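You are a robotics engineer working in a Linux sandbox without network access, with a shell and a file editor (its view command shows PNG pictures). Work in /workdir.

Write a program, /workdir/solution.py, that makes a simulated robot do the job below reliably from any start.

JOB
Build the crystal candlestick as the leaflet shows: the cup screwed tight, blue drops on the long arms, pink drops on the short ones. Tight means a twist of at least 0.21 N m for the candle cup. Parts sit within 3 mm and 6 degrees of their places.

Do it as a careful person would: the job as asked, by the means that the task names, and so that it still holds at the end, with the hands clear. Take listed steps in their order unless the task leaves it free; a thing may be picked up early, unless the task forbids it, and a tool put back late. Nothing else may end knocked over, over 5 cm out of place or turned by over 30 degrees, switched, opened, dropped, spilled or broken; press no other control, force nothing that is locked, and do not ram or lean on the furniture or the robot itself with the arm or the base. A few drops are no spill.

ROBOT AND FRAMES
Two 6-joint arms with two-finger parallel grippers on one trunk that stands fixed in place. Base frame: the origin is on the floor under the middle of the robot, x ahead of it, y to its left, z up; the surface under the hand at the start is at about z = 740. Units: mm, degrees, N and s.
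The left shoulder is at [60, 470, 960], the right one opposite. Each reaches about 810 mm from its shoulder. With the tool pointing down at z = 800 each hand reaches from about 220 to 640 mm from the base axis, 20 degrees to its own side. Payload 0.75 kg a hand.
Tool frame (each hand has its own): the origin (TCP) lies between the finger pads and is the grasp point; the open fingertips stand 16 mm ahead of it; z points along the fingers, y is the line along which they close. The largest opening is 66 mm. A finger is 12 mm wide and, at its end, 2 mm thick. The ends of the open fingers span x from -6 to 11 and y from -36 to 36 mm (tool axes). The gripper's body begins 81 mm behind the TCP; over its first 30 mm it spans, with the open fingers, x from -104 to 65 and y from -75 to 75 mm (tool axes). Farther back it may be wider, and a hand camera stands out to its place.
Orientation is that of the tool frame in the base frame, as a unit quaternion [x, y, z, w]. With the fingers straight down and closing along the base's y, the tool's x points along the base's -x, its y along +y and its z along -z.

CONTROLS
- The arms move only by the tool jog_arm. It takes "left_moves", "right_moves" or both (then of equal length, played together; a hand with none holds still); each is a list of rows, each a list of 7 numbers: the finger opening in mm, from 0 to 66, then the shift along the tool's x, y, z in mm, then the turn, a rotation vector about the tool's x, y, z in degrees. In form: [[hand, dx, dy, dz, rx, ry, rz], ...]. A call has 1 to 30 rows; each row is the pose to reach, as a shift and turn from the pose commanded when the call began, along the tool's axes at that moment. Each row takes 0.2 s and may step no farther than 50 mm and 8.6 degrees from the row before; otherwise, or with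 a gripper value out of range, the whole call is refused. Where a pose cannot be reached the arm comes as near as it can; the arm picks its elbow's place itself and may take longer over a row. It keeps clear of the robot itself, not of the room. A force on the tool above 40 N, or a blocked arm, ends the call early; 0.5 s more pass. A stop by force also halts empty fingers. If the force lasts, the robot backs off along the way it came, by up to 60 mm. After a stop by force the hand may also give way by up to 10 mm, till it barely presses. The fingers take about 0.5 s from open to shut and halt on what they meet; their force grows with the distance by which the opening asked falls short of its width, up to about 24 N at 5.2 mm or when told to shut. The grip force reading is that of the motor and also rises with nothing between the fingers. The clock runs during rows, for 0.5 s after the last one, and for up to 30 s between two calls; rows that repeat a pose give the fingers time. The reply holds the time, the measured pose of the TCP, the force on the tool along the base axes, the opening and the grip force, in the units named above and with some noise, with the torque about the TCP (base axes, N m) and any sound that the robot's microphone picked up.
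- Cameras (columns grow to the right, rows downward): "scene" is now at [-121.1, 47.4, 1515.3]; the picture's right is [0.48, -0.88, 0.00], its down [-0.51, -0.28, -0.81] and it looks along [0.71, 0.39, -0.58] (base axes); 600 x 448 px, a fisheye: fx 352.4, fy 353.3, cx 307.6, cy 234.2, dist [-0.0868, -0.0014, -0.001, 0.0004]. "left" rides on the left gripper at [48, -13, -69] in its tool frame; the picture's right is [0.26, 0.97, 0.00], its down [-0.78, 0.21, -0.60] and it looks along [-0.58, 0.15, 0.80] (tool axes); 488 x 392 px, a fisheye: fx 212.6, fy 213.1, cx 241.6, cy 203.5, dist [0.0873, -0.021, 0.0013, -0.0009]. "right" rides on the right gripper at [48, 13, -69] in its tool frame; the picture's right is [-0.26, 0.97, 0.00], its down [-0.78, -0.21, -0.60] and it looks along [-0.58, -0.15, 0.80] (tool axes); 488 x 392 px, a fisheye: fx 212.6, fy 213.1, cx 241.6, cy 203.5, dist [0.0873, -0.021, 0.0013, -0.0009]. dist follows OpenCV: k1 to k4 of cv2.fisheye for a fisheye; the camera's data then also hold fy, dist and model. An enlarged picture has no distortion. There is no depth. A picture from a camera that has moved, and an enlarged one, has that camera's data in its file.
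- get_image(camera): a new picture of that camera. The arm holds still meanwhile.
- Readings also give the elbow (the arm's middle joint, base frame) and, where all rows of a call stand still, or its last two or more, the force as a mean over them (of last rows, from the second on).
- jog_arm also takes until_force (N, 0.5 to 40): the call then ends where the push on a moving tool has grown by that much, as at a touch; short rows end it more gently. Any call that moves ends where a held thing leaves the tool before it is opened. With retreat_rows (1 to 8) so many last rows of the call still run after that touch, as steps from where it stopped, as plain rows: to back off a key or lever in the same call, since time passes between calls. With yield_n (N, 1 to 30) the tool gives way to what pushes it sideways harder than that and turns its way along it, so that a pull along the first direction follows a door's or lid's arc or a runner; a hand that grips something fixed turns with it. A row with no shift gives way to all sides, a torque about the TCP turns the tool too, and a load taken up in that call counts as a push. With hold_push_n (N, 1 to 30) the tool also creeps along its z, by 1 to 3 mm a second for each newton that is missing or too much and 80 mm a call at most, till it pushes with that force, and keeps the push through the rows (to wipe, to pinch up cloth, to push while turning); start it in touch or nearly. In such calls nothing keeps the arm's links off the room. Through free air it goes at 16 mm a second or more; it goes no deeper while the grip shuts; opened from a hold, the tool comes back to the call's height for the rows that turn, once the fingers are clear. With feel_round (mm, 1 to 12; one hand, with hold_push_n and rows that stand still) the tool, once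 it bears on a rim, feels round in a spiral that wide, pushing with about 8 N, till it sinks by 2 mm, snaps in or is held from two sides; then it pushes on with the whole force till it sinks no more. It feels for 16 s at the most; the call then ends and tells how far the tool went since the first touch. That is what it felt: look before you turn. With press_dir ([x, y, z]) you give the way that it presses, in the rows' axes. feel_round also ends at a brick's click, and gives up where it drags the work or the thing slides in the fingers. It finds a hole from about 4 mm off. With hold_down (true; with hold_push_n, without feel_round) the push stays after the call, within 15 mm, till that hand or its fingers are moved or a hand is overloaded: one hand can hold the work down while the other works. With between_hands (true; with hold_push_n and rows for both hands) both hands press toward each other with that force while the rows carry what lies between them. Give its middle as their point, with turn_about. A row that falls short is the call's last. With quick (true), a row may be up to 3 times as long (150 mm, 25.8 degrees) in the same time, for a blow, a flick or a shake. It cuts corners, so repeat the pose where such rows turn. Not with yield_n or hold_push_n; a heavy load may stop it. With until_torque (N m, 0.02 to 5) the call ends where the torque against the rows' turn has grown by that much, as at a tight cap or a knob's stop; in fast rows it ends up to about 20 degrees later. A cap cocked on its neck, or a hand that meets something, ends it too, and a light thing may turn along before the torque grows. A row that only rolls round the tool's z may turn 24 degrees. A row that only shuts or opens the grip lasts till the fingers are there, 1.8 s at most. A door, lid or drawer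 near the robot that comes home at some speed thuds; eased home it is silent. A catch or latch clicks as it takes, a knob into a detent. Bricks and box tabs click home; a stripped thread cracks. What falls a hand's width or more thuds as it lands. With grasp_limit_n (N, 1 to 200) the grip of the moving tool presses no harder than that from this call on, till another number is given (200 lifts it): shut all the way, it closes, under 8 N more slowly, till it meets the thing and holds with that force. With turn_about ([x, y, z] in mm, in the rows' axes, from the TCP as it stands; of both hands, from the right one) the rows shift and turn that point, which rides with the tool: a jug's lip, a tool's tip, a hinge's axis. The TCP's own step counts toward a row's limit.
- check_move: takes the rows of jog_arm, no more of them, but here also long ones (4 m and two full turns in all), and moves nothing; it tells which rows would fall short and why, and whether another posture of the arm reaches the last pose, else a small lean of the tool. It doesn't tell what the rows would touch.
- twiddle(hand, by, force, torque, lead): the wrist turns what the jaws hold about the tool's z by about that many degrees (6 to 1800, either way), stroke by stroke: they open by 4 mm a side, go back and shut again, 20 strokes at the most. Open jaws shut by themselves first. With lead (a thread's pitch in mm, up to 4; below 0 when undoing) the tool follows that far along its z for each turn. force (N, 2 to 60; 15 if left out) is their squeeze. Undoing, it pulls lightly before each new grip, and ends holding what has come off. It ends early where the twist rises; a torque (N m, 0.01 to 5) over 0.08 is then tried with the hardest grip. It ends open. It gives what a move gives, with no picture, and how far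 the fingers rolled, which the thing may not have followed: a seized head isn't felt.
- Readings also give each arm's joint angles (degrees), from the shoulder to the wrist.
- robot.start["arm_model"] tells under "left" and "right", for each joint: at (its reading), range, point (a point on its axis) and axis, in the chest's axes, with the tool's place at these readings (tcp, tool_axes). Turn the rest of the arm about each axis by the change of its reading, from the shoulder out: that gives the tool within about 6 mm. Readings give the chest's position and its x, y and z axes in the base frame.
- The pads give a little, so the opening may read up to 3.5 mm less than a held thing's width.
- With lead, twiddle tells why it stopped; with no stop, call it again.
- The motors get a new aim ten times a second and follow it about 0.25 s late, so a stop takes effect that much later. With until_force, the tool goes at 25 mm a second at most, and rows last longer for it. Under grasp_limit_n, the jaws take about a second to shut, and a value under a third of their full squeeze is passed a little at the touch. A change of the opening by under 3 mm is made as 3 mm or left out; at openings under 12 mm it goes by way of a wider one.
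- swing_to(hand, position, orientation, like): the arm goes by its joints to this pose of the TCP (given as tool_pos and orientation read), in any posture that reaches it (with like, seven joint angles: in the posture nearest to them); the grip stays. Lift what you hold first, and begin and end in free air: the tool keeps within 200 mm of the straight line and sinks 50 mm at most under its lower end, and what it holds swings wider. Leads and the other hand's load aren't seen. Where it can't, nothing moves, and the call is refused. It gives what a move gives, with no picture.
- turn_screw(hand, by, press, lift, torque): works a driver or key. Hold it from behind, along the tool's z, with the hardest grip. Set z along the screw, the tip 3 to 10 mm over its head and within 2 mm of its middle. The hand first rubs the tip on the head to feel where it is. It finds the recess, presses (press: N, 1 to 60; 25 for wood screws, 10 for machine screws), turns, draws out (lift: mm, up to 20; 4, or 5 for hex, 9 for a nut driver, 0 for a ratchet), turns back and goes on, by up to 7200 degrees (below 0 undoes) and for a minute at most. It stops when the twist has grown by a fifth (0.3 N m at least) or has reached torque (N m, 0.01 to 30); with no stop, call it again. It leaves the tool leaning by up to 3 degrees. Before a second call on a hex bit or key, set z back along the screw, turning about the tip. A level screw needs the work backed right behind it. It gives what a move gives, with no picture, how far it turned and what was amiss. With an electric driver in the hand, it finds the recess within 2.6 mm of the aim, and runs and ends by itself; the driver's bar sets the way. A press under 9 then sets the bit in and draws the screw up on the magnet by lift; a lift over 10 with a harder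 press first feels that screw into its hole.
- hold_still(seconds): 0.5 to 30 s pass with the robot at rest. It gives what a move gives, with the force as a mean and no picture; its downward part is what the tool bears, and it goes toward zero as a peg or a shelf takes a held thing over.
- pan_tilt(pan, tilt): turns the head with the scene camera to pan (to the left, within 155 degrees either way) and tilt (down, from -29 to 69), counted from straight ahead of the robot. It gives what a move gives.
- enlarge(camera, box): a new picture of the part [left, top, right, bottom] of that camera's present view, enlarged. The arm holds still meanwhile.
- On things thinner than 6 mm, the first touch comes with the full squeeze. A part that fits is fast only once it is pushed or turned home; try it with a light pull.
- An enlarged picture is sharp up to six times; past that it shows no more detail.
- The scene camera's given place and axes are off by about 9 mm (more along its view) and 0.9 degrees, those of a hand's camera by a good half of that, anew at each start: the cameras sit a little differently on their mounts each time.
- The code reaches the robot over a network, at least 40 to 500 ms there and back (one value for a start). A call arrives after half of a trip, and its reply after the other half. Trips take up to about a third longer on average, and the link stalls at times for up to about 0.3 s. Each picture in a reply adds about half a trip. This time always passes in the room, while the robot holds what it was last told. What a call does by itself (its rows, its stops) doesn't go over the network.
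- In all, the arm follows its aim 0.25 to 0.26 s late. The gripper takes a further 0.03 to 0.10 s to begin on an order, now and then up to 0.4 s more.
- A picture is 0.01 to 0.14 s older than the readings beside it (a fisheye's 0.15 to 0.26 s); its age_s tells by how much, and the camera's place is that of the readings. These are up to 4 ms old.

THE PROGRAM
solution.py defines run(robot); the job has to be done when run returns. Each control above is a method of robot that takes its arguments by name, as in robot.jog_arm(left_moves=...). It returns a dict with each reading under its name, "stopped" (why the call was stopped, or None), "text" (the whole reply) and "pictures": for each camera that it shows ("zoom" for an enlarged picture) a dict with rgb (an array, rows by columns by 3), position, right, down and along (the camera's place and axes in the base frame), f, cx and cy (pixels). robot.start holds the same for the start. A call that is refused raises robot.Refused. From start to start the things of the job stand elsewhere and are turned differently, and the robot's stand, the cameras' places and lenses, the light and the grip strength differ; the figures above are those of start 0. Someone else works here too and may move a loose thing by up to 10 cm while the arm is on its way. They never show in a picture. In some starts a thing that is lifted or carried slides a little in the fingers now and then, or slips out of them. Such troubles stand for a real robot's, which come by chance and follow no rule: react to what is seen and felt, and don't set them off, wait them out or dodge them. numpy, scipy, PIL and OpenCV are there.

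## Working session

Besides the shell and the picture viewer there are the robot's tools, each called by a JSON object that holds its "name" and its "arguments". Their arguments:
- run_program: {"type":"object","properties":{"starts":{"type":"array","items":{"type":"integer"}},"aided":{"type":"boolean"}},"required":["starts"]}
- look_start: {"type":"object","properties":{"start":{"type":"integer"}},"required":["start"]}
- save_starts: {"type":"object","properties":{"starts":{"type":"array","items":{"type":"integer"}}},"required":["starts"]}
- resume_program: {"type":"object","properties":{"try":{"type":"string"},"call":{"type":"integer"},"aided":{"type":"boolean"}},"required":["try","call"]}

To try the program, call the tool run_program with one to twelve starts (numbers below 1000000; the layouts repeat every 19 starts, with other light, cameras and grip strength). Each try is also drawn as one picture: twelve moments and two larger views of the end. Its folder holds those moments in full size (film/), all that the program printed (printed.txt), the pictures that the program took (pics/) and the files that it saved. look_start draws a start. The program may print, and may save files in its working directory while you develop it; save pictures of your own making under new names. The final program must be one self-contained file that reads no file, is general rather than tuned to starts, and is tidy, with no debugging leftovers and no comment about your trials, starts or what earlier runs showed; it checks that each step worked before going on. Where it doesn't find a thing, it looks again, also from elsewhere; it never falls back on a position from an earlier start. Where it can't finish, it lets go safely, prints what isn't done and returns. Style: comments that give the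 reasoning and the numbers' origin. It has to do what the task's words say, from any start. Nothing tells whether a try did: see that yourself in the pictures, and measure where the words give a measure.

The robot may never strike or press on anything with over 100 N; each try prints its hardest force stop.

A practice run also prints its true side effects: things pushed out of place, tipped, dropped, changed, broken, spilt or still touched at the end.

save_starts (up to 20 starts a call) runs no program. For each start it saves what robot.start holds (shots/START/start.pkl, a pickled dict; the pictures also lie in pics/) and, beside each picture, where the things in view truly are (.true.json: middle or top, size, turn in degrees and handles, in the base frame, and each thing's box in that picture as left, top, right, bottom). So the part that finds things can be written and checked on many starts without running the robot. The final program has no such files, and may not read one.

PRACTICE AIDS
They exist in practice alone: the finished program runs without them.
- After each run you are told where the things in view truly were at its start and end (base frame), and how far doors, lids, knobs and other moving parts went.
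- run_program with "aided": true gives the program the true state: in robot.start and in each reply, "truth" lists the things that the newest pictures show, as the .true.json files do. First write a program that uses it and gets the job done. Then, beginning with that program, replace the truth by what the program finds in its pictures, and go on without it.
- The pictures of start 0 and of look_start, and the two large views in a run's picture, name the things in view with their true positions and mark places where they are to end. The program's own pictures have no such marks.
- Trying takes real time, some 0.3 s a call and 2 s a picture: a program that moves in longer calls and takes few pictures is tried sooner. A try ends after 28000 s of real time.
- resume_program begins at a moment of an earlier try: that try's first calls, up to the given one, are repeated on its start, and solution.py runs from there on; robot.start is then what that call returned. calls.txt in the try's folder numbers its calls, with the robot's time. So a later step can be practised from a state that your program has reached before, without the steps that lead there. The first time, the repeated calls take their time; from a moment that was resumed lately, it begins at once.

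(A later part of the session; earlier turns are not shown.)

```bash
cd /workdir && cat src/i_job.py src/z_dbg.py build.py resume.py lg.sh sub.py
```

```text
# ---------------------------------------------------------------- the leaflet's steps

# Heights over the table of a part's underside: where it first meets the candlestick, and where
# it comes to sit. The cup stops on its thread's first turn, 4 mm over the crown's hub.
CUP_SEAT = CROWN_SEAT + HUB_HEIGHT
MEETS = {'round bead': STEM_TOP, 'long bead': STEM_TOP, 'crown': STEM_TOP, 'cup': STEM_TOP,
         'candle': CUP_SEAT + 31}
SEAT = {'round bead': COLLAR_TOP, 'long bead': COLLAR_TOP + 42, 'crown': CROWN_SEAT,
        'cup': CUP_SEAT + 4, 'candle': CUP_SEAT + 14}
STEM_END = lathe([(8, 110), (8, STEM_TOP)], 4)
PITCH = 1.0
TIGHT = 0.26        # N m: the 0.21 asked for, and the doubt of the wrist's measure on top


def on_hook(colour, hook, beyond=-8.0, height=-4.5, flip=0.0):
    """A drop's pose in the crown's frame, its ring's centre that far beyond the arm's end and that
    high. Left out, they give the middle of the notch, where the ring rests on the arm."""
    outward = hook * 45 * DEG
    return upright((ARM_LENGTH[colour] + beyond) * level(outward)
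                   + (height + RING_RADIUS - DROP_HEIGHT[colour]) * Z, outward + flip)


class Job(Bench):

    def place_foot(self):
        foot = self.part('foot')
        site, in_way = building_site(self.world, self.table)
        for thing in in_way:
            self.set_aside(thing, site)
        if level_distance(site, foot.place) > 5:
            goals = turned(site)
            hand = self.fetch(foot, goals, 15)
            if not hand:
                raise Setback('the foot is out of reach')
            self.set_down(hand, goals)

    def sight_candlestick(self, hand):
        """Finds it by the crown once that is on. Screwing may have turned it by a good deal."""
        foot, crown = self.part('foot'), self.part('crown')
        foot.loosen(LEFT_ALONE)
        if not crown.built_in:
            return self.sight(hand, foot)
        if not hand.look(crown, least=0.7):
            picture, doubt = hand.picture(carry(crown.pose, SURFACES['crown']), 15), LET_GO + LEFT_ALONE
            _, pose = self.world.best_fit(picture, crown, [
                upright(foot.place, foot.yaw + angle * DEG) for angle in range(-40, 41, 10)], doubt, 0.65)
            if pose is None:
                raise Setback('the candlestick is not where it was')
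            foot.put(on_table(pose), LET_GO)
            self.world.fit(picture, crown)

    def mount(self, kind):
        """Puts a bead, the crown, the cup or the candle onto the candlestick from above."""
        thing, foot = self.part(kind), self.part('foot')
        top, seat = MEETS[kind], SEAT[kind]
        # The stem's end would reach the gripper's body before the round bead is quite down.
        lowest = seat + 16 * (kind == 'round bead')
        goals = turned(foot.place + lowest * Z, 90 if kind == 'crown' else 15, foot.yaw)
        hand = self.fetch(thing, goals, top + 30 - lowest)
        if not hand:
            self.set_aside(thing, foot.place)
            raise Setback(f'the {kind} had to be moved nearer first')
        DBG.step('bring', thing.kind)  #D
        _, goal = best_setting(hand, kind, inverse(thing.own), goals, top + 30 - lowest)
        yaw = heading(goal[:, 0]) - foot.yaw

        def tool(height, shift=0.0):
            return upright(foot.place + height * Z + shift, foot.yaw + yaw) @ inverse(thing.own)

        for attempt in range(5):
            # After two misses the aim itself is in doubt, so it is then tried round about.
            self.aim_at_stem(hand, tool, top, 1.6 * (attempt > 1) * level(attempt * 120 * DEG))
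            if self.lower(hand, top, lowest):
                break
            hand.move(shifted(hand.tool, (top + 15 + TABLE - thing.place[2]) * Z), 0.3, learn=False)
        else:
            raise Setback(f'the {kind} does not go into its place')
        self.let_go(hand, upright(seat * Z, thing.yaw - foot.yaw),
                    spread(0.3, [0.3, 0.3, 1.5]), foot)
        hand.move(shifted(hand.tool, (top + 35 - lowest) * Z))
        self.sight_candlestick(hand)
        if not hand.look(thing):
            raise Setback(f'the {kind} is not seen in its place')

    def aim_at_stem(self, hand, tool, top, shift):
        """Looks at the stem past the part, from two heights, and ends 6 mm over it."""
        thing, foot, crown = hand.held, self.part('foot'), self.part('crown')
        aside = -level(heading(tool(top)[:, 0]))
        self.reach(hand, tool(top + 30, 30 * aside))
        self.check_hold(hand)
        self.sight_candlestick(hand)
        hand.move(tool(top + 12, 20 * aside))
        hand.look(*((crown,) if crown.built_in else (foot, STEM_END)))
        hand.look(thing)
        hand.move(tool(top + 6, shift), 0.3)
        hand.look(crown if crown.built_in else foot)
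        hand.settle(tool(top + 6, shift), 0.7)
        DBG.mark(self, 'over ' + thing.kind)  #D

    def lower(self, hand, top, lowest):
        """Straight down in stages; False if the part stays up."""
        thing, foot = hand.held, self.part('foot')
        start = shifted(hand.tool_at(hand.wanted), (TABLE - thing.place[2]) * Z)
        for height in sorted({max(lowest, top - 7), max(lowest, top - 20), lowest}, reverse=True):
            hand.move(shifted(start, height * Z), 0.12 if height > top - 25 else 0.3, learn=False)
            last = height == lowest and thing.kind != 'round bead'
            if last or thing.place[2] > TABLE + height + 3:
                hand.press(3, 4)
            DBG.say('   down to', height, 'is at', thing.place - foot.place, hand.reply[hand.name + '_contact_force'], DBG.rel(self, thing))  #D
            if thing.place[2] > TABLE + height + (1.8 if thing.kind == 'cup' else 4):
                return False
        return True

    def grip_cup(self, roll):
        """Grips the cup from straight above, with the wrist wound to this angle."""
        cup = self.part('cup')

        def tool(hand, rise, roll):
            q = hand.joints_to(upright(cup.place + rise * Z) @ grip_pose('cup', 0, 0))
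            return hand.tool_at(np.r_[q[:5], MIRROR[hand.name] * roll])

        hand = min(self.hands, key=lambda hand: level_distance(cup.place, SHOULDER[hand.name]))
        if np.linalg.norm(hand.tool[:3, 3] - cup.place) > 45:
            hand.grip = opening_for('cup')
            self.reach(hand, tool(hand, 55, 0))
            self.sight_candlestick(hand)
            hand.move(tool(hand, 0, 0))
        hand.roll(roll - MIRROR[hand.name] * hand.wanted[5], 22 * DEG)
        self.sight_candlestick(hand)
        hand.move(tool(hand, 0, roll), 0.3)
        hand.settle(tool(hand, 0, roll), 0.8)
        hand.fingers(0)
        if not -5 < hand.opening - GRIPS['cup'][2] < 3:
            raise Setback(f'the fingers shut to {hand.opening:.0f} mm on the cup')
        return hand

    def leave_cup(self, hand):
        hand.fingers(opening_for('cup'))
        hand.move(backed(hand.tool, 55), learn=False)

    def screw_cup(self):
        """Runs the cup down in long strokes, then tightens it in small steps.

        By its own weight the foot holds only some 0.13 N m, so the hand bears down on it as it
        turns: with 3 to 6 N, since from about 9 N the fingers slide down the cup.
        """
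        cup, foot = self.part('cup'), self.part('foot')
        for _ in range(9):
            hand = self.grip_cup(-150 * DEG)
            hand.press(2)
            seated = hand.roll(300 * DEG, 6 * DEG, until_torque=0.1)['stopped']
            DBG.say('   stroke', hand.q[5] / DEG, DBG.rel(self, cup))  #D
            cup.base = upright(max(CUP_SEAT, cup.base[2, 3] - PITCH * 300 / 360) * Z)
            if seated:
                break
            hand.fingers(opening_for('cup'))
        self.leave_cup(hand)
        cup.base = upright(CUP_SEAT * Z)
        DBG.mark(self, 'seated')  #D
        for attempt in range(6):
            hand = self.grip_cup(-60 * DEG)
            hand.press(3.5 + 0.6 * attempt)
            most = 0.0
            for _ in range(12):
                hand.roll(3 * DEG, 1.5 * DEG)
                twist = hand.twist()
                most = max(most, twist)
                if most >= TIGHT or twist < most - 0.08:
                    break
            DBG.say('   tightened', most, DBG.rel(self, cup))  #D
            self.leave_cup(hand)
            if most >= TIGHT:
                return print(f'The cup is tightened with {most:.2f} N m.')
        raise Setback('the cup does not get tight')

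    def turn_candlestick(self, angle):
        """By the cup and clockwise, which can only tighten it."""
        DBG.step('turn by', angle / DEG)  #D
        foot, hand = self.part('foot'), self.grip_cup(-angle / 2)
        hand.roll(angle + 2 * DEG, 3 * DEG)
        foot.put(upright(foot.place, foot.yaw - angle), LET_GO + spread(0, [0, 0, 4]))
        self.leave_cup(hand)
        self.sight_candlestick(hand)

    def way_to_hang(self, drop, hooks):
        """The best (cost, hand, grip, hook, flip) to bring this drop to one of the hooks."""
        crown, points, best = self.part('crown'), self.world.obstacles([drop]), (np.inf,)
        for cost, hand, yaw, tilt in ways_to_take(self.hands, drop):
            grip = grip_pose(drop.kind, yaw, tilt)
            for hook, flip in itertools.product(hooks, (0, np.pi)):
                tools = [crown.pose @ on_hook(drop.kind, hook, beyond, height, flip) @ grip
                         for beyond, height in ((-8, -4), (20, 15))]
                total = cost + pose_cost(hand, tools + [backed(tools[0], 45)], points, opening_for(drop.kind))
                if total < best[0]:
                    best = total, hand, grip, hook, flip
        return best

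    def hang(self, colour):
        """Hangs the nearest drop of this colour, first turning a free hook toward it if need be."""
        foot, crown = self.part('foot'), self.part('crown')
        drops = self.world.all(colour)
        taken = [round(heading(drop.own[:3, 3]) / (45 * DEG)) % 8 for drop in drops if drop.built_in]
        hooks = [hook for hook in range(colour == 'pink', 8, 2) if hook not in taken]
        drop = min((drop for drop in drops if not drop.built_in), key=lambda drop: drop.place[0])
        if self.way_to_hang(drop, hooks)[0] > 3:
            stood, costs = foot.base, {}
            for angle in np.arange(0, 200, 15) * DEG:
                foot.base = nudged(stood, np.r_[0, 0, 0, -angle * Z])
                costs[angle] = self.way_to_hang(drop, hooks)[0] + angle / 2 + (angle > 0)
            foot.base = stood
            if min(costs, key=costs.get):
                self.turn_candlestick(min(costs, key=costs.get))
        cost, *way = self.way_to_hang(drop, hooks)
        if np.isinf(cost):
            raise Setback(f'no hook is within reach for the {colour} drop')
        hand, grip, hook, flip = way
        DBG.mark(self, 'drop cost %.1f hook %d' % (cost, hook))  #D
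        self.take(hand, drop, grip)
        hand.move(shifted(hand.tool, 32 * drop.pose[:3, 2]), 0.25)

        def tool(beyond, height):
            return crown.pose @ on_hook(colour, hook, beyond, height, flip) @ inverse(drop.own)

        self.reach(hand, tool(25, 20))
        self.check_hold(hand)
        self.sight_candlestick(hand)
        # The ring clears the arm's end post, 8 mm high, with its centre 4 mm up.
        hand.move(tool(10, 4), 0.3)
        hand.look(crown, carry(on_hook(colour, hook), lathe([(25, DROP_HEIGHT[colour])], 4)))
        hand.settle(tool(10, 4), 1.0)
        DBG.say('   before', DBG.rel(self, drop))  #D
        hand.move(tool(-8, 4), 0.12)
        hand.settle(tool(-8, 4), 1.0, 2)
        DBG.say('   threaded', DBG.rel(self, drop))  #D
        hand.move(tool(-8, -4), 0.1, learn=False)
        DBG.say('   lowered', DBG.rel(self, drop))  #D
        self.let_go(hand, on_hook(colour, hook, flip=flip), spread(1.5, 3), crown)
        hand.move(backed(hand.tool, 45), 0.3)
        DBG.say('   released', DBG.rel(self, drop))  #D
        if not hand.look(drop):
            raise Setback(f'the {colour} drop is not seen on its hook')

    def steps(self):
        yield 'find the parts', self.find_all
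        yield 'stand the foot within reach', self.place_foot
        for kind in ('round bead', 'long bead', 'crown', 'cup'):
            yield f'put on the {kind}', lambda: self.mount(kind)
        yield 'screw the cup tight', self.screw_cup
        for colour, number in itertools.product(DROP_HEIGHT, range(1, 5)):
            yield f'hang {colour} drop {number}', lambda: self.hang(colour)
        yield 'put in the candle', lambda: self.mount('candle')
        yield 'look it over', self.overview

    def build(self, first=0):
        for number, (name, step) in enumerate(self.steps()):
            if number < first:
                continue
            DBG.mark(self, name, number)  #D
            for attempt in range(3):
                try:
                    step()
                    break
                except Setback as why:
                    print(f'{name}: {why}')
                    DBG.step('SETBACK', why)  #D
                    if attempt == 2 or 'seen' in str(why) or any(hand.held for hand in self.hands):
                        return
                    self.look_again()


def run(robot):
    robot = DBG.start(robot)  #D
    Job(robot).build()
class DBG:  #D
    ims=[]; quiet=False; save=False; n=0; tag=''  #D
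    log=None  #D
    @classmethod  #D
    def out(c,*a,**k):  #D
        if c.save and not c.log: c.log=open('log.txt','w')  #D
        print(*a,file=c.log,flush=True)  #D
    @classmethod  #D
    def say(c,*a):  #D
        c.out(*[np.round(x,1) if isinstance(x,(np.ndarray,float)) and not (isinstance(x,float) and abs(x)<1) else x for x in a],flush=True)  #D
    @classmethod  #D
    def fit(c,pic,thing,o,found,good,L):  #D
        if 'miss' not in L or len(o)<20:  #D
            if not c.quiet: c.out('   fit',pic.camera.name,thing.kind,'too few',len(o))  #D
            return  #D
        if c.quiet==2 or (pic.camera.name=='scene' and c.save and L['doubt'][0,0]>100): return  #D
        c.n+=1  #D
        if c.save: import pickle; h=pic.camera; c.fits.append(dict(n=c.n,pic=c.pics,kind=thing.kind,cam=h.name,eye=h.eye,pose=thing.pose,white=h.white,held=bool(thing.hand),tool=getattr(h,'tool',None),w=getattr(h,'opening',0),truth=c.truth)); c.n%5 or pickle.dump(c.fits,open('fits.pkl','wb'))  #D
        if not c.quiet: c.out('   fit#%d %s %s n%d found %.2f col %.2f mah %.1f %s'%(c.n,pic.camera.name,thing.kind,len(o),found,o.colour_share(),L['pull']@L['twist'],'' if good else 'REJECTED'),(L['twist']/[1,1,1,DEG,DEG,DEG]).round(1),c.true(thing) if good and thing.kind!='fingers' else '')  #D
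        im=np.ascontiguousarray((np.clip(pic.rgb[...,::-1]*.8,0,1)**.8*255).astype(np.uint8))  #D
        for p,e,k,b in zip(o.pixels,L['miss'],L['contrast'],o.blur): cv2.circle(im,tuple(np.round(p*8).astype(int)),7,(0,255,0) if abs(e)<2*b and k>.04 else (0,0,255),-1,cv2.LINE_AA,3)  #D
        cv2.putText(im,'%d %s %.2f %s'%(c.n,thing.kind,found,'' if good else 'NO'),(4,40),0,.8,(255,0,255),2)  #D
        if c.save: cv2.imwrite('f%03d.jpg'%c.n,im)  #D
        else: c.ims.append(im)  #D
    moves=[]; fits=[]; pics=0  #D
    @classmethod  #D
    def move(c,h,before,n,o):  #D
        import pickle  #D
        c.moves.append(dict(side=h.name,before=before,q=h.q,aim=h.aim,wanted=h.wanted,way=h.way.copy(),n=n,o=o,payload=h.payload,F=h.reply[h.name+'_contact_force'],T=h.reply[h.name+'_ft_torque'],clock=h.reply['clock'],w=h.opening))  #D
        if h.reply['stopped']: c.out('      call',o,'STOP:',h.reply['stopped'],'F',h.reply[h.name+'_contact_force'],'T',h.reply[h.name+'_ft_torque'],[(k,v) for k,v in h.reply.items() if k[:4] not in('left','righ','text','trut','pict','cloc','stop','ches','head')])  #D
        if c.save and len(c.moves)%10==0: pickle.dump(c.moves,open('moves.pkl','wb'))  #D
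    truth=None  #D
    KIND={'candlestick foot':'foot','round stem bead':'round bead','long stem bead':'long bead','hook crown':'crown','candle':'candle','long prism drop':'blue','short prism drop':'pink','candle cup':'cup','drop holder':'holder'}  #D
    @classmethod  #D
    def start(c,robot):  #D
        import time  #D
        c.save=True; np.set_printoptions(suppress=True,linewidth=200,precision=2); c.calls=c.clock=0  #D
        class R:  #D
            def __getattr__(s,n):  #D
                f=getattr(robot,n)  #D
                if n in('start','Refused'): return f  #D
                def g(**k):  #D
                    r=f(**k); c.calls+=1; c.pics+=n=='enlarge'; c.truth=r.get('truth') or c.truth; c.clock=r.get('clock',getattr(c,'clock',0)); return r  #D
                return g  #D
        c.raw=R(); return c.raw  #D
    @classmethod  #D
    def step(c,*a):  #D
        c.say('== call %d t %.0f'%(c.calls,c.clock),*a)  #D
    @classmethod  #D
    def mark(c,job,name,number=None):  #D
        import pickle  #D
        c.step('MARK',name,number); G=globals()  #D
        class P(pickle.Pickler):  #D
            def persistent_id(s,o): return 'robot' if o is job.robot else o.__name__ if isinstance(o,type) and G.get(o.__name__) is o else None  #D
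        for h in job.hands: h.reply={k:v for k,v in h.reply.items() if k not in('pictures','arm_model')}  #D
        for h in job.hands+[job.head]: h.lens=dict(h.lens,rgb=np.zeros(h.lens['rgb'].shape[:2]+(0,),np.uint8))  #D
        P(open('ck%d.pkl'%c.calls,'wb')).dump((job,number,c.calls))  #D
    @classmethod  #D
    def load(c,robot,data):  #D
        import pickle,io,zlib,base64  #D
        G=globals()  #D
        class U(pickle.Unpickler):  #D
            def persistent_load(s,n): return robot if n=='robot' else G[n]  #D
        job,number,c.calls=U(io.BytesIO(zlib.decompress(base64.b64decode(data)))).load(); c.clock=0  #D
        return job,number  #D
    @classmethod  #D
    def rel(c,job,t):  #D
        if not c.truth: return ''  #D
        c.raw.get_image(camera='scene'); m=[u for u in c.truth if c.KIND.get(u['name'])==t.kind]; f=[u for u in c.truth if c.KIND.get(u['name'])=='foot']  #D
        if not m or not f: return 'TRUE unseen'  #D
        u=min(m,key=lambda u:np.linalg.norm(u['centre']-carry(t.pose,[0,0,u['size'][2]/2]))); f=f[0]; d=np.array(u['centre'])-f['centre']; z=u['centre'][2]-740  #D
        if t.kind in DROP_HEIGHT: return 'TRUE r-L %.1f off %.1f ringz %.1f yaw %.0f tilt %s/%s'%(np.hypot(*d[:2])-ARM_LENGTH[t.kind],wrapped(heading(d)-f['yaw']*DEG,45*DEG)*np.hypot(*d[:2]),z+u['size'][2]/2-140,wrapped(u['yaw']-f['yaw'],45),u['tilt'],f['tilt'])  #D
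        return 'TRUE %s z %.1f yaw %.0f tilt %s/%s foot %s %.0f'%(d[:2],z-u['size'][2]/2,wrapped(u['yaw']-f['yaw'],360),u['tilt'],f['tilt'],f['centre'][:2],f['yaw'])  #D
    @classmethod  #D
    def true(c,t):  #D
        m=[u for u in c.truth or [] if c.KIND.get(u['name'])==t.kind]  #D
        if not m: return ''  #D
        p=carry(t.pose,[0,0,m[0]['size'][2]/2]); u=min(m,key=lambda u:np.linalg.norm(u['centre']-p))  #D
        return ' err %s yaw %.0f tilt %.0f/%s'%((p-u['centre']).round(1),wrapped(t.yaw/DEG-u['yaw'],90),lean_of(t.pose)/DEG,u['tilt'])  #D
import glob,sys,re
def text(debug=True,extra=None):
    fs=sorted(glob.glob('/workdir/src/[a-y]_*.py'))
    s=''.join(open(f).read() for f in fs)
    if debug:
        s+='\n'+open('/workdir/src/z_dbg.py').read()
        if extra: s+='\n'+open(extra).read()
    else:
        s=''.join(l for l in s.splitlines(True) if not l.rstrip().endswith('#D')).rstrip()+'\n'
    return s
if __name__=='__main__':
    a=sys.argv[1:]
    open('/workdir/solution.py','w').write(text(debug='final' not in a,extra=next((x for x in a if x.endswith('.py')),None)))
# resume.py RUN CALL [body.py] : solution.py that loads a checkpoint; body gets `job`, `robot`, `number`
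import sys,glob,zlib,base64,build,textwrap
d=glob.glob('/workdir/runs/%s*'%sys.argv[1])[0]
data=base64.b64encode(zlib.compress(open('%s/ck%s.pkl'%(d,sys.argv[2]),'rb').read())).decode()
body=open(sys.argv[3]).read() if len(sys.argv)>3 else 'job.build(number)\n'
open('/workdir/solution.py','w').write(build.text()+'\ndef run(robot):\n    robot=DBG.start(robot); job,number=DBG.load(robot,%r)\n'%data+textwrap.indent(body,'    '))
print(d.split('/')[-1])
#!/bin/bash
# lg.sh RUN [from-pattern] : short log
f=$(ls -d /workdir/runs/$1* | head -1)/log.txt
if [ -n "$2" ]; then sed -n "/$2/,/${3:-ZZZZ}/p" $f; else cat $f; fi | sed -e 's/ col [0-9.]*//' -e 's/  */ /g' -e 's/found //' -e 's/ n[0-9][0-9]* / /' | cut -c1-${W:-150}
def sub(f,a,b):
    f='/workdir/src/'+f if '/' not in f else f
    s=open(f).read(); assert s.count(a)==1,(f,a,s.count(a)); open(f,'w').write(s.replace(a,b))
def cut(f,a,b,new):
    f='/workdir/src/'+f if '/' not in f else f
    s=open(f).read(); assert s.count(a)==1,(f,a,s.count(a)); i=s.index(a); j=s.index(b,i+1) if b else len(s); open(f,'w').write(s[:i]+new+s[j:])
```

```bash
cd /workdir && python3 build.py && wc -l solution.py && ls runs | tail -5 && du -sh runs && df -h . | tail -1
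```

```text
1866 solution.py
017_start8
018_start8
019_start8
020_start8
021_start17
482M	runs
/dev/vda        252G  2.0G   80G   3% /
```

{"name": "run_program", "arguments": {"starts": [0,1,3,4,5,6], "aided": true}}

```text
start 0: the program ran to its end; ended at 767 s after 505 calls; force stops 0; side effects: lustre drop10 on the floor; lustre crown is still touched; lustre drop00 does not stay where it was left; lustre drop01 does not stay where it was left; picture: runs/022_start0/film.png
truly, at the start (base frame, mm): candlestick foot middle [538.0, -27.0, 817.0], turned 3.0 degrees; round stem bead middle [622.0, 87.0, 761.0], turned 54.0 degrees; long stem bead middle [372.0, -216.0, 768.0], turned 149.0 degrees; hook crown middle [496.0, 295.0, 748.0], turned 131.0 degrees; candle middle [405.0, 39.0, 775.0], turned 180.0 degrees; long prism drop middle [497.0, -128.0, 789.0], turned -1.0 degrees; long prism drop middle [543.0, -128.0, 789.0], turned -1.0 degrees; long prism drop middle [589.0, -129.0, 789.0], turned -1.0 degrees; long prism drop middle [635.0, -130.0, 789.0], turned -1.0 degrees; short prism drop middle [458.0, -205.0, 778.0], turned -9.0 degrees; short prism drop middle [504.0, -212.0, 778.0], turned -9.0 degrees; short prism drop middle [549.0, -219.0, 778.0], turned -9.0 degrees; short prism drop middle [595.0, -226.0, 778.0], turned -9.0 degrees; candle cup middle [462.0, 65.0, 755.0], turned -160.0 degrees; drop holder middle [527.0, -215.0, 753.0], turned -99.0 degrees; drop holder middle [566.0, -129.0, 753.0], turned -91.0 degrees
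truly, at the end (base frame, mm): candlestick foot middle [326.0, 37.0, 823.0], turned -154.0 degrees; round stem bead middle [328.0, 36.0, 799.0], turned -76.0 degrees; long stem bead middle [323.0, 38.0, 848.0], turned 47.0 degrees; hook crown middle [320.0, 41.0, 884.0], turned -69.0 degrees; candle middle [373.0, -128.0, 775.0], turned 178.0 degrees; long prism drop middle [388.0, 68.0, 845.0], turned -157.0 degrees; long prism drop middle [292.0, 108.0, 832.0], turned -70.0 degrees; long prism drop middle [269.0, 18.0, 837.0], turned 20.0 degrees; long prism drop middle [242.0, 10.0, 840.0], turned -42.0 degrees; short prism drop middle [293.0, -65.0, 7.0], turned -125.0 degrees; short prism drop middle [348.0, -27.0, 859.0], turned 132.0 degrees; short prism drop middle [549.0, -219.0, 778.0], turned -9.0 degrees; short prism drop middle [594.0, -226.0, 778.0], turned -9.0 degrees; candle cup middle [318.0, 43.0, 907.0], turned -73.0 degrees; drop holder middle [566.0, -128.0, 753.0], turned -92.0 degrees; drop holder middle [526.0, -216.0, 753.0], turned -99.0 degrees
The cup is tightened with 0.26 N m.
hang pink drop 2: the pink drop is not seen on its hook

start 1: the program ran to its end; ended at 229 s after 139 calls; force stops 0; side effects: none; picture: runs/022_start1/film.png
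truly, at the start (base frame, mm): candlestick foot middle [500.0, -65.0, 817.0], turned 158.0 degrees; round stem bead middle [296.0, 148.0, 761.0], turned -83.0 degrees; long stem bead middle [625.0, -138.0, 768.0], turned -105.0 degrees; hook crown middle [516.0, 168.0, 748.0], turned -60.0 degrees; candle middle [371.0, 23.0, 775.0], turned -159.0 degrees; long prism drop middle [378.0, -181.0, 789.0], turned -4.0 degrees; long prism drop middle [424.0, -184.0, 789.0], turned -4.0 degrees; long prism drop middle [470.0, -187.0, 789.0], turned -4.0 degrees; long prism drop middle [516.0, -189.0, 789.0], turned -4.0 degrees; short prism drop middle [432.0, -317.0, 778.0], turned 16.0 degrees; short prism drop middle [476.0, -304.0, 778.0], turned 16.0 degrees; short prism drop middle [520.0, -291.0, 778.0], turned 16.0 degrees; short prism drop middle [564.0, -278.0, 778.0], turned 16.0 degrees; candle cup middle [386.0, -52.0, 755.0], turned -15.0 degrees; drop holder middle [447.0, -185.0, 753.0], turned -94.0 degrees; drop holder middle [498.0, -298.0, 753.0], turned -74.0 degrees
truly, at the end (base frame, mm): candlestick foot middle [348.0, 42.0, 817.0], turned 179.0 degrees; round stem bead middle [348.0, 42.0, 793.0], turned 43.0 degrees; long stem bead middle [625.0, -138.0, 768.0], turned -105.0 degrees; hook crown middle [516.0, 168.0, 748.0], turned -60.0 degrees; candle middle [272.0, -116.0, 775.0], turned -148.0 degrees; long prism drop middle [378.0, -181.0, 789.0], turned -4.0 degrees; long prism drop middle [424.0, -184.0, 789.0], turned -4.0 degrees; long prism drop middle [470.0, -187.0, 789.0], turned -4.0 degrees; long prism drop middle [516.0, -189.0, 789.0], turned -4.0 degrees; short prism drop middle [432.0, -317.0, 778.0], turned 16.0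 degrees; short prism drop middle [476.0, -304.0, 778.0], turned 16.0 degrees; short prism drop middle [520.0, -291.0, 778.0], turned 16.0 degrees; short prism drop middle [564.0, -278.0, 778.0], turned 16.0 degrees; candle cup middle [270.0, -207.0, 755.0], turned -71.0 degrees; drop holder middle [498.0, -298.0, 753.0], turned -74.0 degrees
put on the long bead: no place to set the long bead aside
put on the long bead: no place to set the long bead aside
put on the long bead: no place to set the long bead aside

start 3: the program ran to its end; ended at 1125 s after 568 calls; force stops 0; side effects: lustre candle is still touched; picture: runs/022_start3/film.png
truly, at the start (base frame, mm): candlestick foot middle [469.0, 10.0, 817.0], turned -93.0 degrees; round stem bead middle [582.0, -11.0, 761.0], turned -121.0 degrees; long stem bead middle [499.0, -339.0, 768.0], turned 83.0 degrees; hook crown middle [463.0, 250.0, 748.0], turned 167.0 degrees; candle middle [346.0, -32.0, 775.0], turned 165.0 degrees; long prism drop middle [314.0, -106.0, 789.0], turned -10.0 degrees; long prism drop middle [359.0, -114.0, 789.0], turned -10.0 degrees; long prism drop middle [405.0, -122.0, 789.0], turned -10.0 degrees; long prism drop middle [450.0, -130.0, 789.0], turned -10.0 degrees; short prism drop middle [427.0, -209.0, 778.0], turned -8.0 degrees; short prism drop middle [473.0, -216.0, 778.0], turned -8.0 degrees; short prism drop middle [519.0, -222.0, 778.0], turned -8.0 degrees; short prism drop middle [564.0, -229.0, 778.0], turned -8.0 degrees; candle cup middle [599.0, -98.0, 755.0], turned -108.0 degrees; drop holder middle [382.0, -118.0, 753.0], turned -100.0 degrees; drop holder middle [496.0, -219.0, 753.0], turned -98.0 degrees
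truly, at the end (base frame, mm): candlestick foot middle [323.0, 127.0, 817.0], turned -129.0 degrees; round stem bead middle [323.0, 127.0, 793.0], turned -103.0 degrees; long stem bead middle [323.0, 127.0, 842.0], turned 38.0 degrees; hook crown middle [323.0, 127.0, 878.0], turned 50.0 degrees; candle middle [339.0, 107.0, 979.0], turned -176.0 degrees; long prism drop middle [276.0, 68.0, 834.0], turned 50.0 degrees; long prism drop middle [263.0, 175.0, 834.0], turned -40.0 degrees; long prism drop middle [383.0, 79.0, 834.0], turned 140.0 degrees; long prism drop middle [372.0, 188.0, 834.0], turned -131.0 degrees; short prism drop middle [377.0, 133.0, 845.0], turned -177.0 degrees; short prism drop middle [317.0, 180.0, 845.0], turned -88.0 degrees; short prism drop middle [270.0, 121.0, 845.0], turned 4.0 degrees; short prism drop middle [329.0, 74.0, 845.0], turned 94.0 degrees; candle cup middle [323.0, 127.0, 901.0], turned -121.0 degrees; drop holder middle [382.0, -119.0, 753.0], turned -100.0 degrees; drop holder middle [495.0, -219.0, 753.0], turned -98.0 degrees
The cup is tightened with 0.27 N m.
put in the candle: the candle does not sit in the fingers as it should

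start 4: the program ran to its end; ended at 809 s after 423 calls; force stops 0; side effects: lustre drop11 is still touched; picture: runs/022_start4/film.png
truly, at the start (base frame, mm): candlestick foot middle [350.0, 0.0, 817.0], turned 79.0 degrees; round stem bead middle [298.0, 157.0, 761.0], turned -14.0 degrees; long stem bead middle [390.0, 118.0, 768.0], turned 117.0 degrees; hook crown middle [526.0, 115.0, 748.0], turned -96.0 degrees; candle middle [560.0, -15.0, 775.0], turned 91.0 degrees; long prism drop middle [460.0, -112.0, 789.0], turned 1.0 degrees; long prism drop middle [506.0, -111.0, 789.0], turned 1.0 degrees; long prism drop middle [552.0, -110.0, 789.0], turned 1.0 degrees; short prism drop middle [427.0, -213.0, 778.0], turned -13.0 degrees; short prism drop middle [472.0, -223.0, 778.0], turned -13.0 degrees; short prism drop middle [516.0, -234.0, 778.0], turned -13.0 degrees; short prism drop middle [561.0, -245.0, 778.0], turned -13.0 degrees; candle cup middle [482.0, -14.0, 755.0], turned 64.0 degrees; drop holder middle [494.0, -229.0, 753.0], turned -103.0 degrees; drop holder middle [529.0, -111.0, 753.0], turned -89.0 degrees; sample sign middle [650.0, 268.0, 757.0], turned -84.0 degrees
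truly, at the end (base frame, mm): candlestick foot middle [299.0, 33.0, 817.0], turned -36.0 degrees; round stem bead middle [299.0, 33.0, 793.0], turned -58.0 degrees; long stem bead middle [299.0, 33.0, 842.0], turned -13.0 degrees; hook crown middle [299.0, 33.0, 878.0], turned 144.0 degrees; candle middle [560.0, -15.0, 775.0], turned 91.0 degrees; long prism drop middle [243.0, 74.0, 835.0], turned -24.0 degrees; long prism drop middle [325.0, 109.0, 843.0], turned -126.0 degrees; long prism drop middle [240.0, -17.0, 840.0], turned 54.0 degrees; long prism drop middle [368.0, -16.0, 835.0], turned 142.0 degrees; short prism drop middle [312.0, -19.0, 846.0], turned 90.0 degrees; short prism drop middle [217.0, 20.0, 870.0], turned 11.0 degrees; short prism drop middle [515.0, -234.0, 778.0], turned -13.0 degrees; short prism drop middle [560.0, -245.0, 778.0], turned -13.0 degrees; candle cup middle [299.0, 33.0, 901.0], turned -41.0 degrees; drop holder middle [528.0, -112.0, 753.0], turned -89.0 degrees; drop holder middle [493.0, -229.0, 753.0], turned -103.0 degrees
The cup is tightened with 0.27 N m.
hang pink drop 2: the pink does not sit in the fingers as it should

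start 5: the program ran to its end; ended at 703 s after 440 calls; force stops 0; side effects: none; picture: runs/022_start5/film.png
truly, at the start (base frame, mm): candlestick foot middle [550.0, 22.0, 817.0], turned 178.0 degrees; round stem bead middle [314.0, 107.0, 761.0], turned 152.0 degrees; long stem bead middle [572.0, -76.0, 768.0], turned -78.0 degrees; hook crown middle [465.0, 279.0, 748.0], turned 156.0 degrees; candle middle [355.0, -187.0, 775.0], turned 172.0 degrees; long prism drop middle [305.0, -111.0, 789.0], turned 28.0 degrees; long prism drop middle [346.0, -90.0, 789.0], turned 28.0 degrees; long prism drop middle [387.0, -68.0, 789.0], turned 28.0 degrees; long prism drop middle [427.0, -47.0, 789.0], turned 28.0 degrees; short prism drop middle [431.0, -284.0, 778.0], turned 22.0 degrees; short prism drop middle [473.0, -266.0, 778.0], turned 22.0 degrees; short prism drop middle [516.0, -249.0, 778.0], turned 22.0 degrees; short prism drop middle [558.0, -232.0, 778.0], turned 22.0 degrees; candle cup middle [428.0, 34.0, 755.0], turned 89.0 degrees; drop holder middle [366.0, -79.0, 753.0], turned -62.0 degrees; drop holder middle [495.0, -258.0, 753.0], turned -68.0 degrees
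truly, at the end (base frame, mm): candlestick foot middle [320.0, 112.0, 817.0], turned 111.0 degrees; round stem bead middle [320.0, 112.0, 793.0], turned -166.0 degrees; long stem bead middle [320.0, 112.0, 842.0], turned -156.0 degrees; hook crown middle [320.0, 112.0, 878.0], turned 20.0 degrees; candle middle [355.0, -187.0, 775.0], turned 172.0 degrees; long prism drop middle [293.0, 183.0, 834.0], turned -69.0 degrees; long prism drop middle [257.0, 86.0, 835.0], turned 21.0 degrees; long prism drop middle [347.0, 41.0, 834.0], turned 111.0 degrees; long prism drop middle [240.0, 84.0, 835.0], turned 20.0 degrees; short prism drop middle [431.0, -284.0, 778.0], turned 22.0 degrees; short prism drop middle [473.0, -266.0, 778.0], turned 22.0 degrees; short prism drop middle [516.0, -249.0, 778.0], turned 22.0 degrees; candle cup middle [320.0, 112.0, 901.0], turned -59.0 degrees; drop holder middle [366.0, -80.0, 753.0], turned -62.0 degrees
put on the crown: the crown is not where it was
The cup is tightened with 0.31 N m.
hang blue drop 4: the blue drop is not seen on its hook

start 6: the program ran to its end; ended at 847 s after 551 calls; force stops 0; side effects: none; picture: runs/022_start6/film.png
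truly, at the start (base frame, mm): candlestick foot middle [444.0, 65.0, 817.0], turned 82.0 degrees; round stem bead middle [317.0, 161.0, 761.0], turned 4.0 degrees; long stem bead middle [294.0, -294.0, 768.0], turned -91.0 degrees; hook crown middle [505.0, 289.0, 748.0], turned -67.0 degrees; candle middle [455.0, -36.0, 775.0], turned -22.0 degrees; long prism drop middle [330.0, -128.0, 789.0], turned 9.0 degrees; long prism drop middle [375.0, -121.0, 789.0], turned 9.0 degrees; long prism drop middle [421.0, -115.0, 789.0], turned 9.0 degrees; long prism drop middle [466.0, -108.0, 789.0], turned 9.0 degrees; short prism drop middle [367.0, -206.0, 778.0], turned -11.0 degrees; short prism drop middle [412.0, -215.0, 778.0], turned -11.0 degrees; short prism drop middle [457.0, -224.0, 778.0], turned -11.0 degrees; short prism drop middle [502.0, -233.0, 778.0], turned -11.0 degrees; candle cup middle [290.0, -21.0, 755.0], turned -50.0 degrees; drop holder middle [435.0, -219.0, 753.0], turned -101.0 degrees; drop holder middle [398.0, -118.0, 753.0], turned -81.0 degrees
truly, at the end (base frame, mm): candlestick foot middle [307.0, 43.0, 817.0], turned -171.0 degrees; round stem bead middle [308.0, 44.0, 793.0], turned 165.0 degrees; long stem bead middle [307.0, 43.0, 842.0], turned 152.0 degrees; hook crown middle [307.0, 43.0, 878.0], turned 8.0 degrees; candle middle [307.0, 43.0, 934.0], turned -4.0 degrees; long prism drop middle [319.0, -31.0, 834.0], turned 98.0 degrees; long prism drop middle [295.0, 119.0, 834.0], turned -82.0 degrees; long prism drop middle [231.0, 31.0, 834.0], turned 8.0 degrees; short prism drop middle [263.0, 75.0, 845.0], turned -36.0 degrees; short prism drop middle [276.0, -1.0, 845.0], turned 54.0 degrees; short prism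 drop middle [350.0, 13.0, 845.0], turned 143.0 degrees; candle cup middle [307.0, 43.0, 901.0], turned -66.0 degrees; drop holder middle [434.0, -220.0, 753.0], turned -101.0 degrees
The cup is tightened with 0.27 N m.
```

```bash
cd /workdir && for s in 0 3 4 5; do echo "#### $s"; grep -n "==\|TRUE\|REJECTED\|STOP" runs/022_start$s/log.txt | cut -c1-170 | tail -${N:-8}; done
```

```text
#### 0
315:   fit#165 right crown n138 found 0.38 col 0.83 mah 6.9 REJECTED [ 2.6  2.5  3.6  1.1  9.8 -6.9] 
319:   fit#169 right crown n403 found 0.23 col 0.37 mah 11.3 REJECTED [ 0.2 -2.5 -0.3  0.2  0.2  0.4] 
321:   before TRUE r-L 8.5 off -5.3 ringz -3.0 yaw 5 tilt 8/0
323:   threaded TRUE r-L 7.1 off -4.4 ringz -4.0 yaw 3 tilt 8/0
324:   lowered TRUE r-L 8.5 off -4.1 ringz -4.0 yaw -11 tilt 4/0
325:   released TRUE r-L 5.7 off -8.3 ringz 9.0 yaw 16 tilt 5/7
326:   fit#170 right pink n136 found 0.26 col 0.09 mah 3.8 REJECTED [ 0.6  1.3  4.2  4.8 -2.5 -0.2] 
327:== call 505 t 767 SETBACK the pink drop is not seen on its hook
#### 3
331:   lowered TRUE r-L -8.8 off -0.6 ringz -5.0 yaw -3 tilt 1/0
332:   released TRUE r-L -8.7 off 0.4 ringz -5.0 yaw -2 tilt 3/0
334:== call 554 t 1092 MARK put in the candle 15
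335:== call 554 t 1092 take candle left tilt 0.0
341:== call 565 t 1120 bring candle
342:   fit#162 left candle n201 found 0.89 col 0.39 mah 2.3 REJECTED [ 0.5  0.2 -1.7  0.5  0.2  0.2] 
343:   fit#163 left candle n132 found 0.72 col 0.50 mah 1.1 REJECTED [ 0.4  0.6 -1.8 -1.3  0.2 -0.1] 
344:== call 568 t 1124 SETBACK the candle does not sit in the fingers as it should
#### 4
254:   lowered TRUE r-L -8.2 off -0.3 ringz -5.0 yaw 0 tilt 1/0
255:   released TRUE r-L -8.1 off 0.6 ringz -5.0 yaw 0 tilt 2/0
257:== call 412 t 783 MARK hang pink drop 2 12
258:== call 412 t 783 MARK drop cost 0.6 hook 7 None
259:== call 412 t 783 take pink right tilt 0.0
265:   fit#130 right pink n321 found 0.34 col 0.37 mah 6.6 REJECTED [-1.3 -1.   0.3 -3.7  2.2  1.3] 
266:   fit#131 right pink n207 found 0.38 col 0.43 mah 8.2 REJECTED [ -0.5   4.6  -1.4 -10.3   2.8   3. ] 
267:== call 423 t 807 SETBACK the pink does not sit in the fingers as it should
#### 5
262:== call 415 t 670 MARK drop cost 0.7 hook 0 None
263:== call 415 t 670 take blue right tilt 10.0
273:   before TRUE r-L 9.6 off -1.7 ringz 5.0 yaw 0 tilt 1/0
275:   threaded TRUE r-L -8.7 off -2.1 ringz 4.0 yaw 0 tilt 1/0
276:   lowered TRUE r-L -8.0 off -0.2 ringz -3.0 yaw -1 tilt 1/0
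277:   released TRUE r-L -15.8 off 1.7 ringz -4.0 yaw 0 tilt 7/0
278:   fit#141 right blue n311 found 0.45 col 0.93 mah 5.8 REJECTED [-1.9 -4.7  0.6 -1.7  2.7 -1.9] 
279:== call 440 t 703 SETBACK the blue drop is not seen on its hook
```

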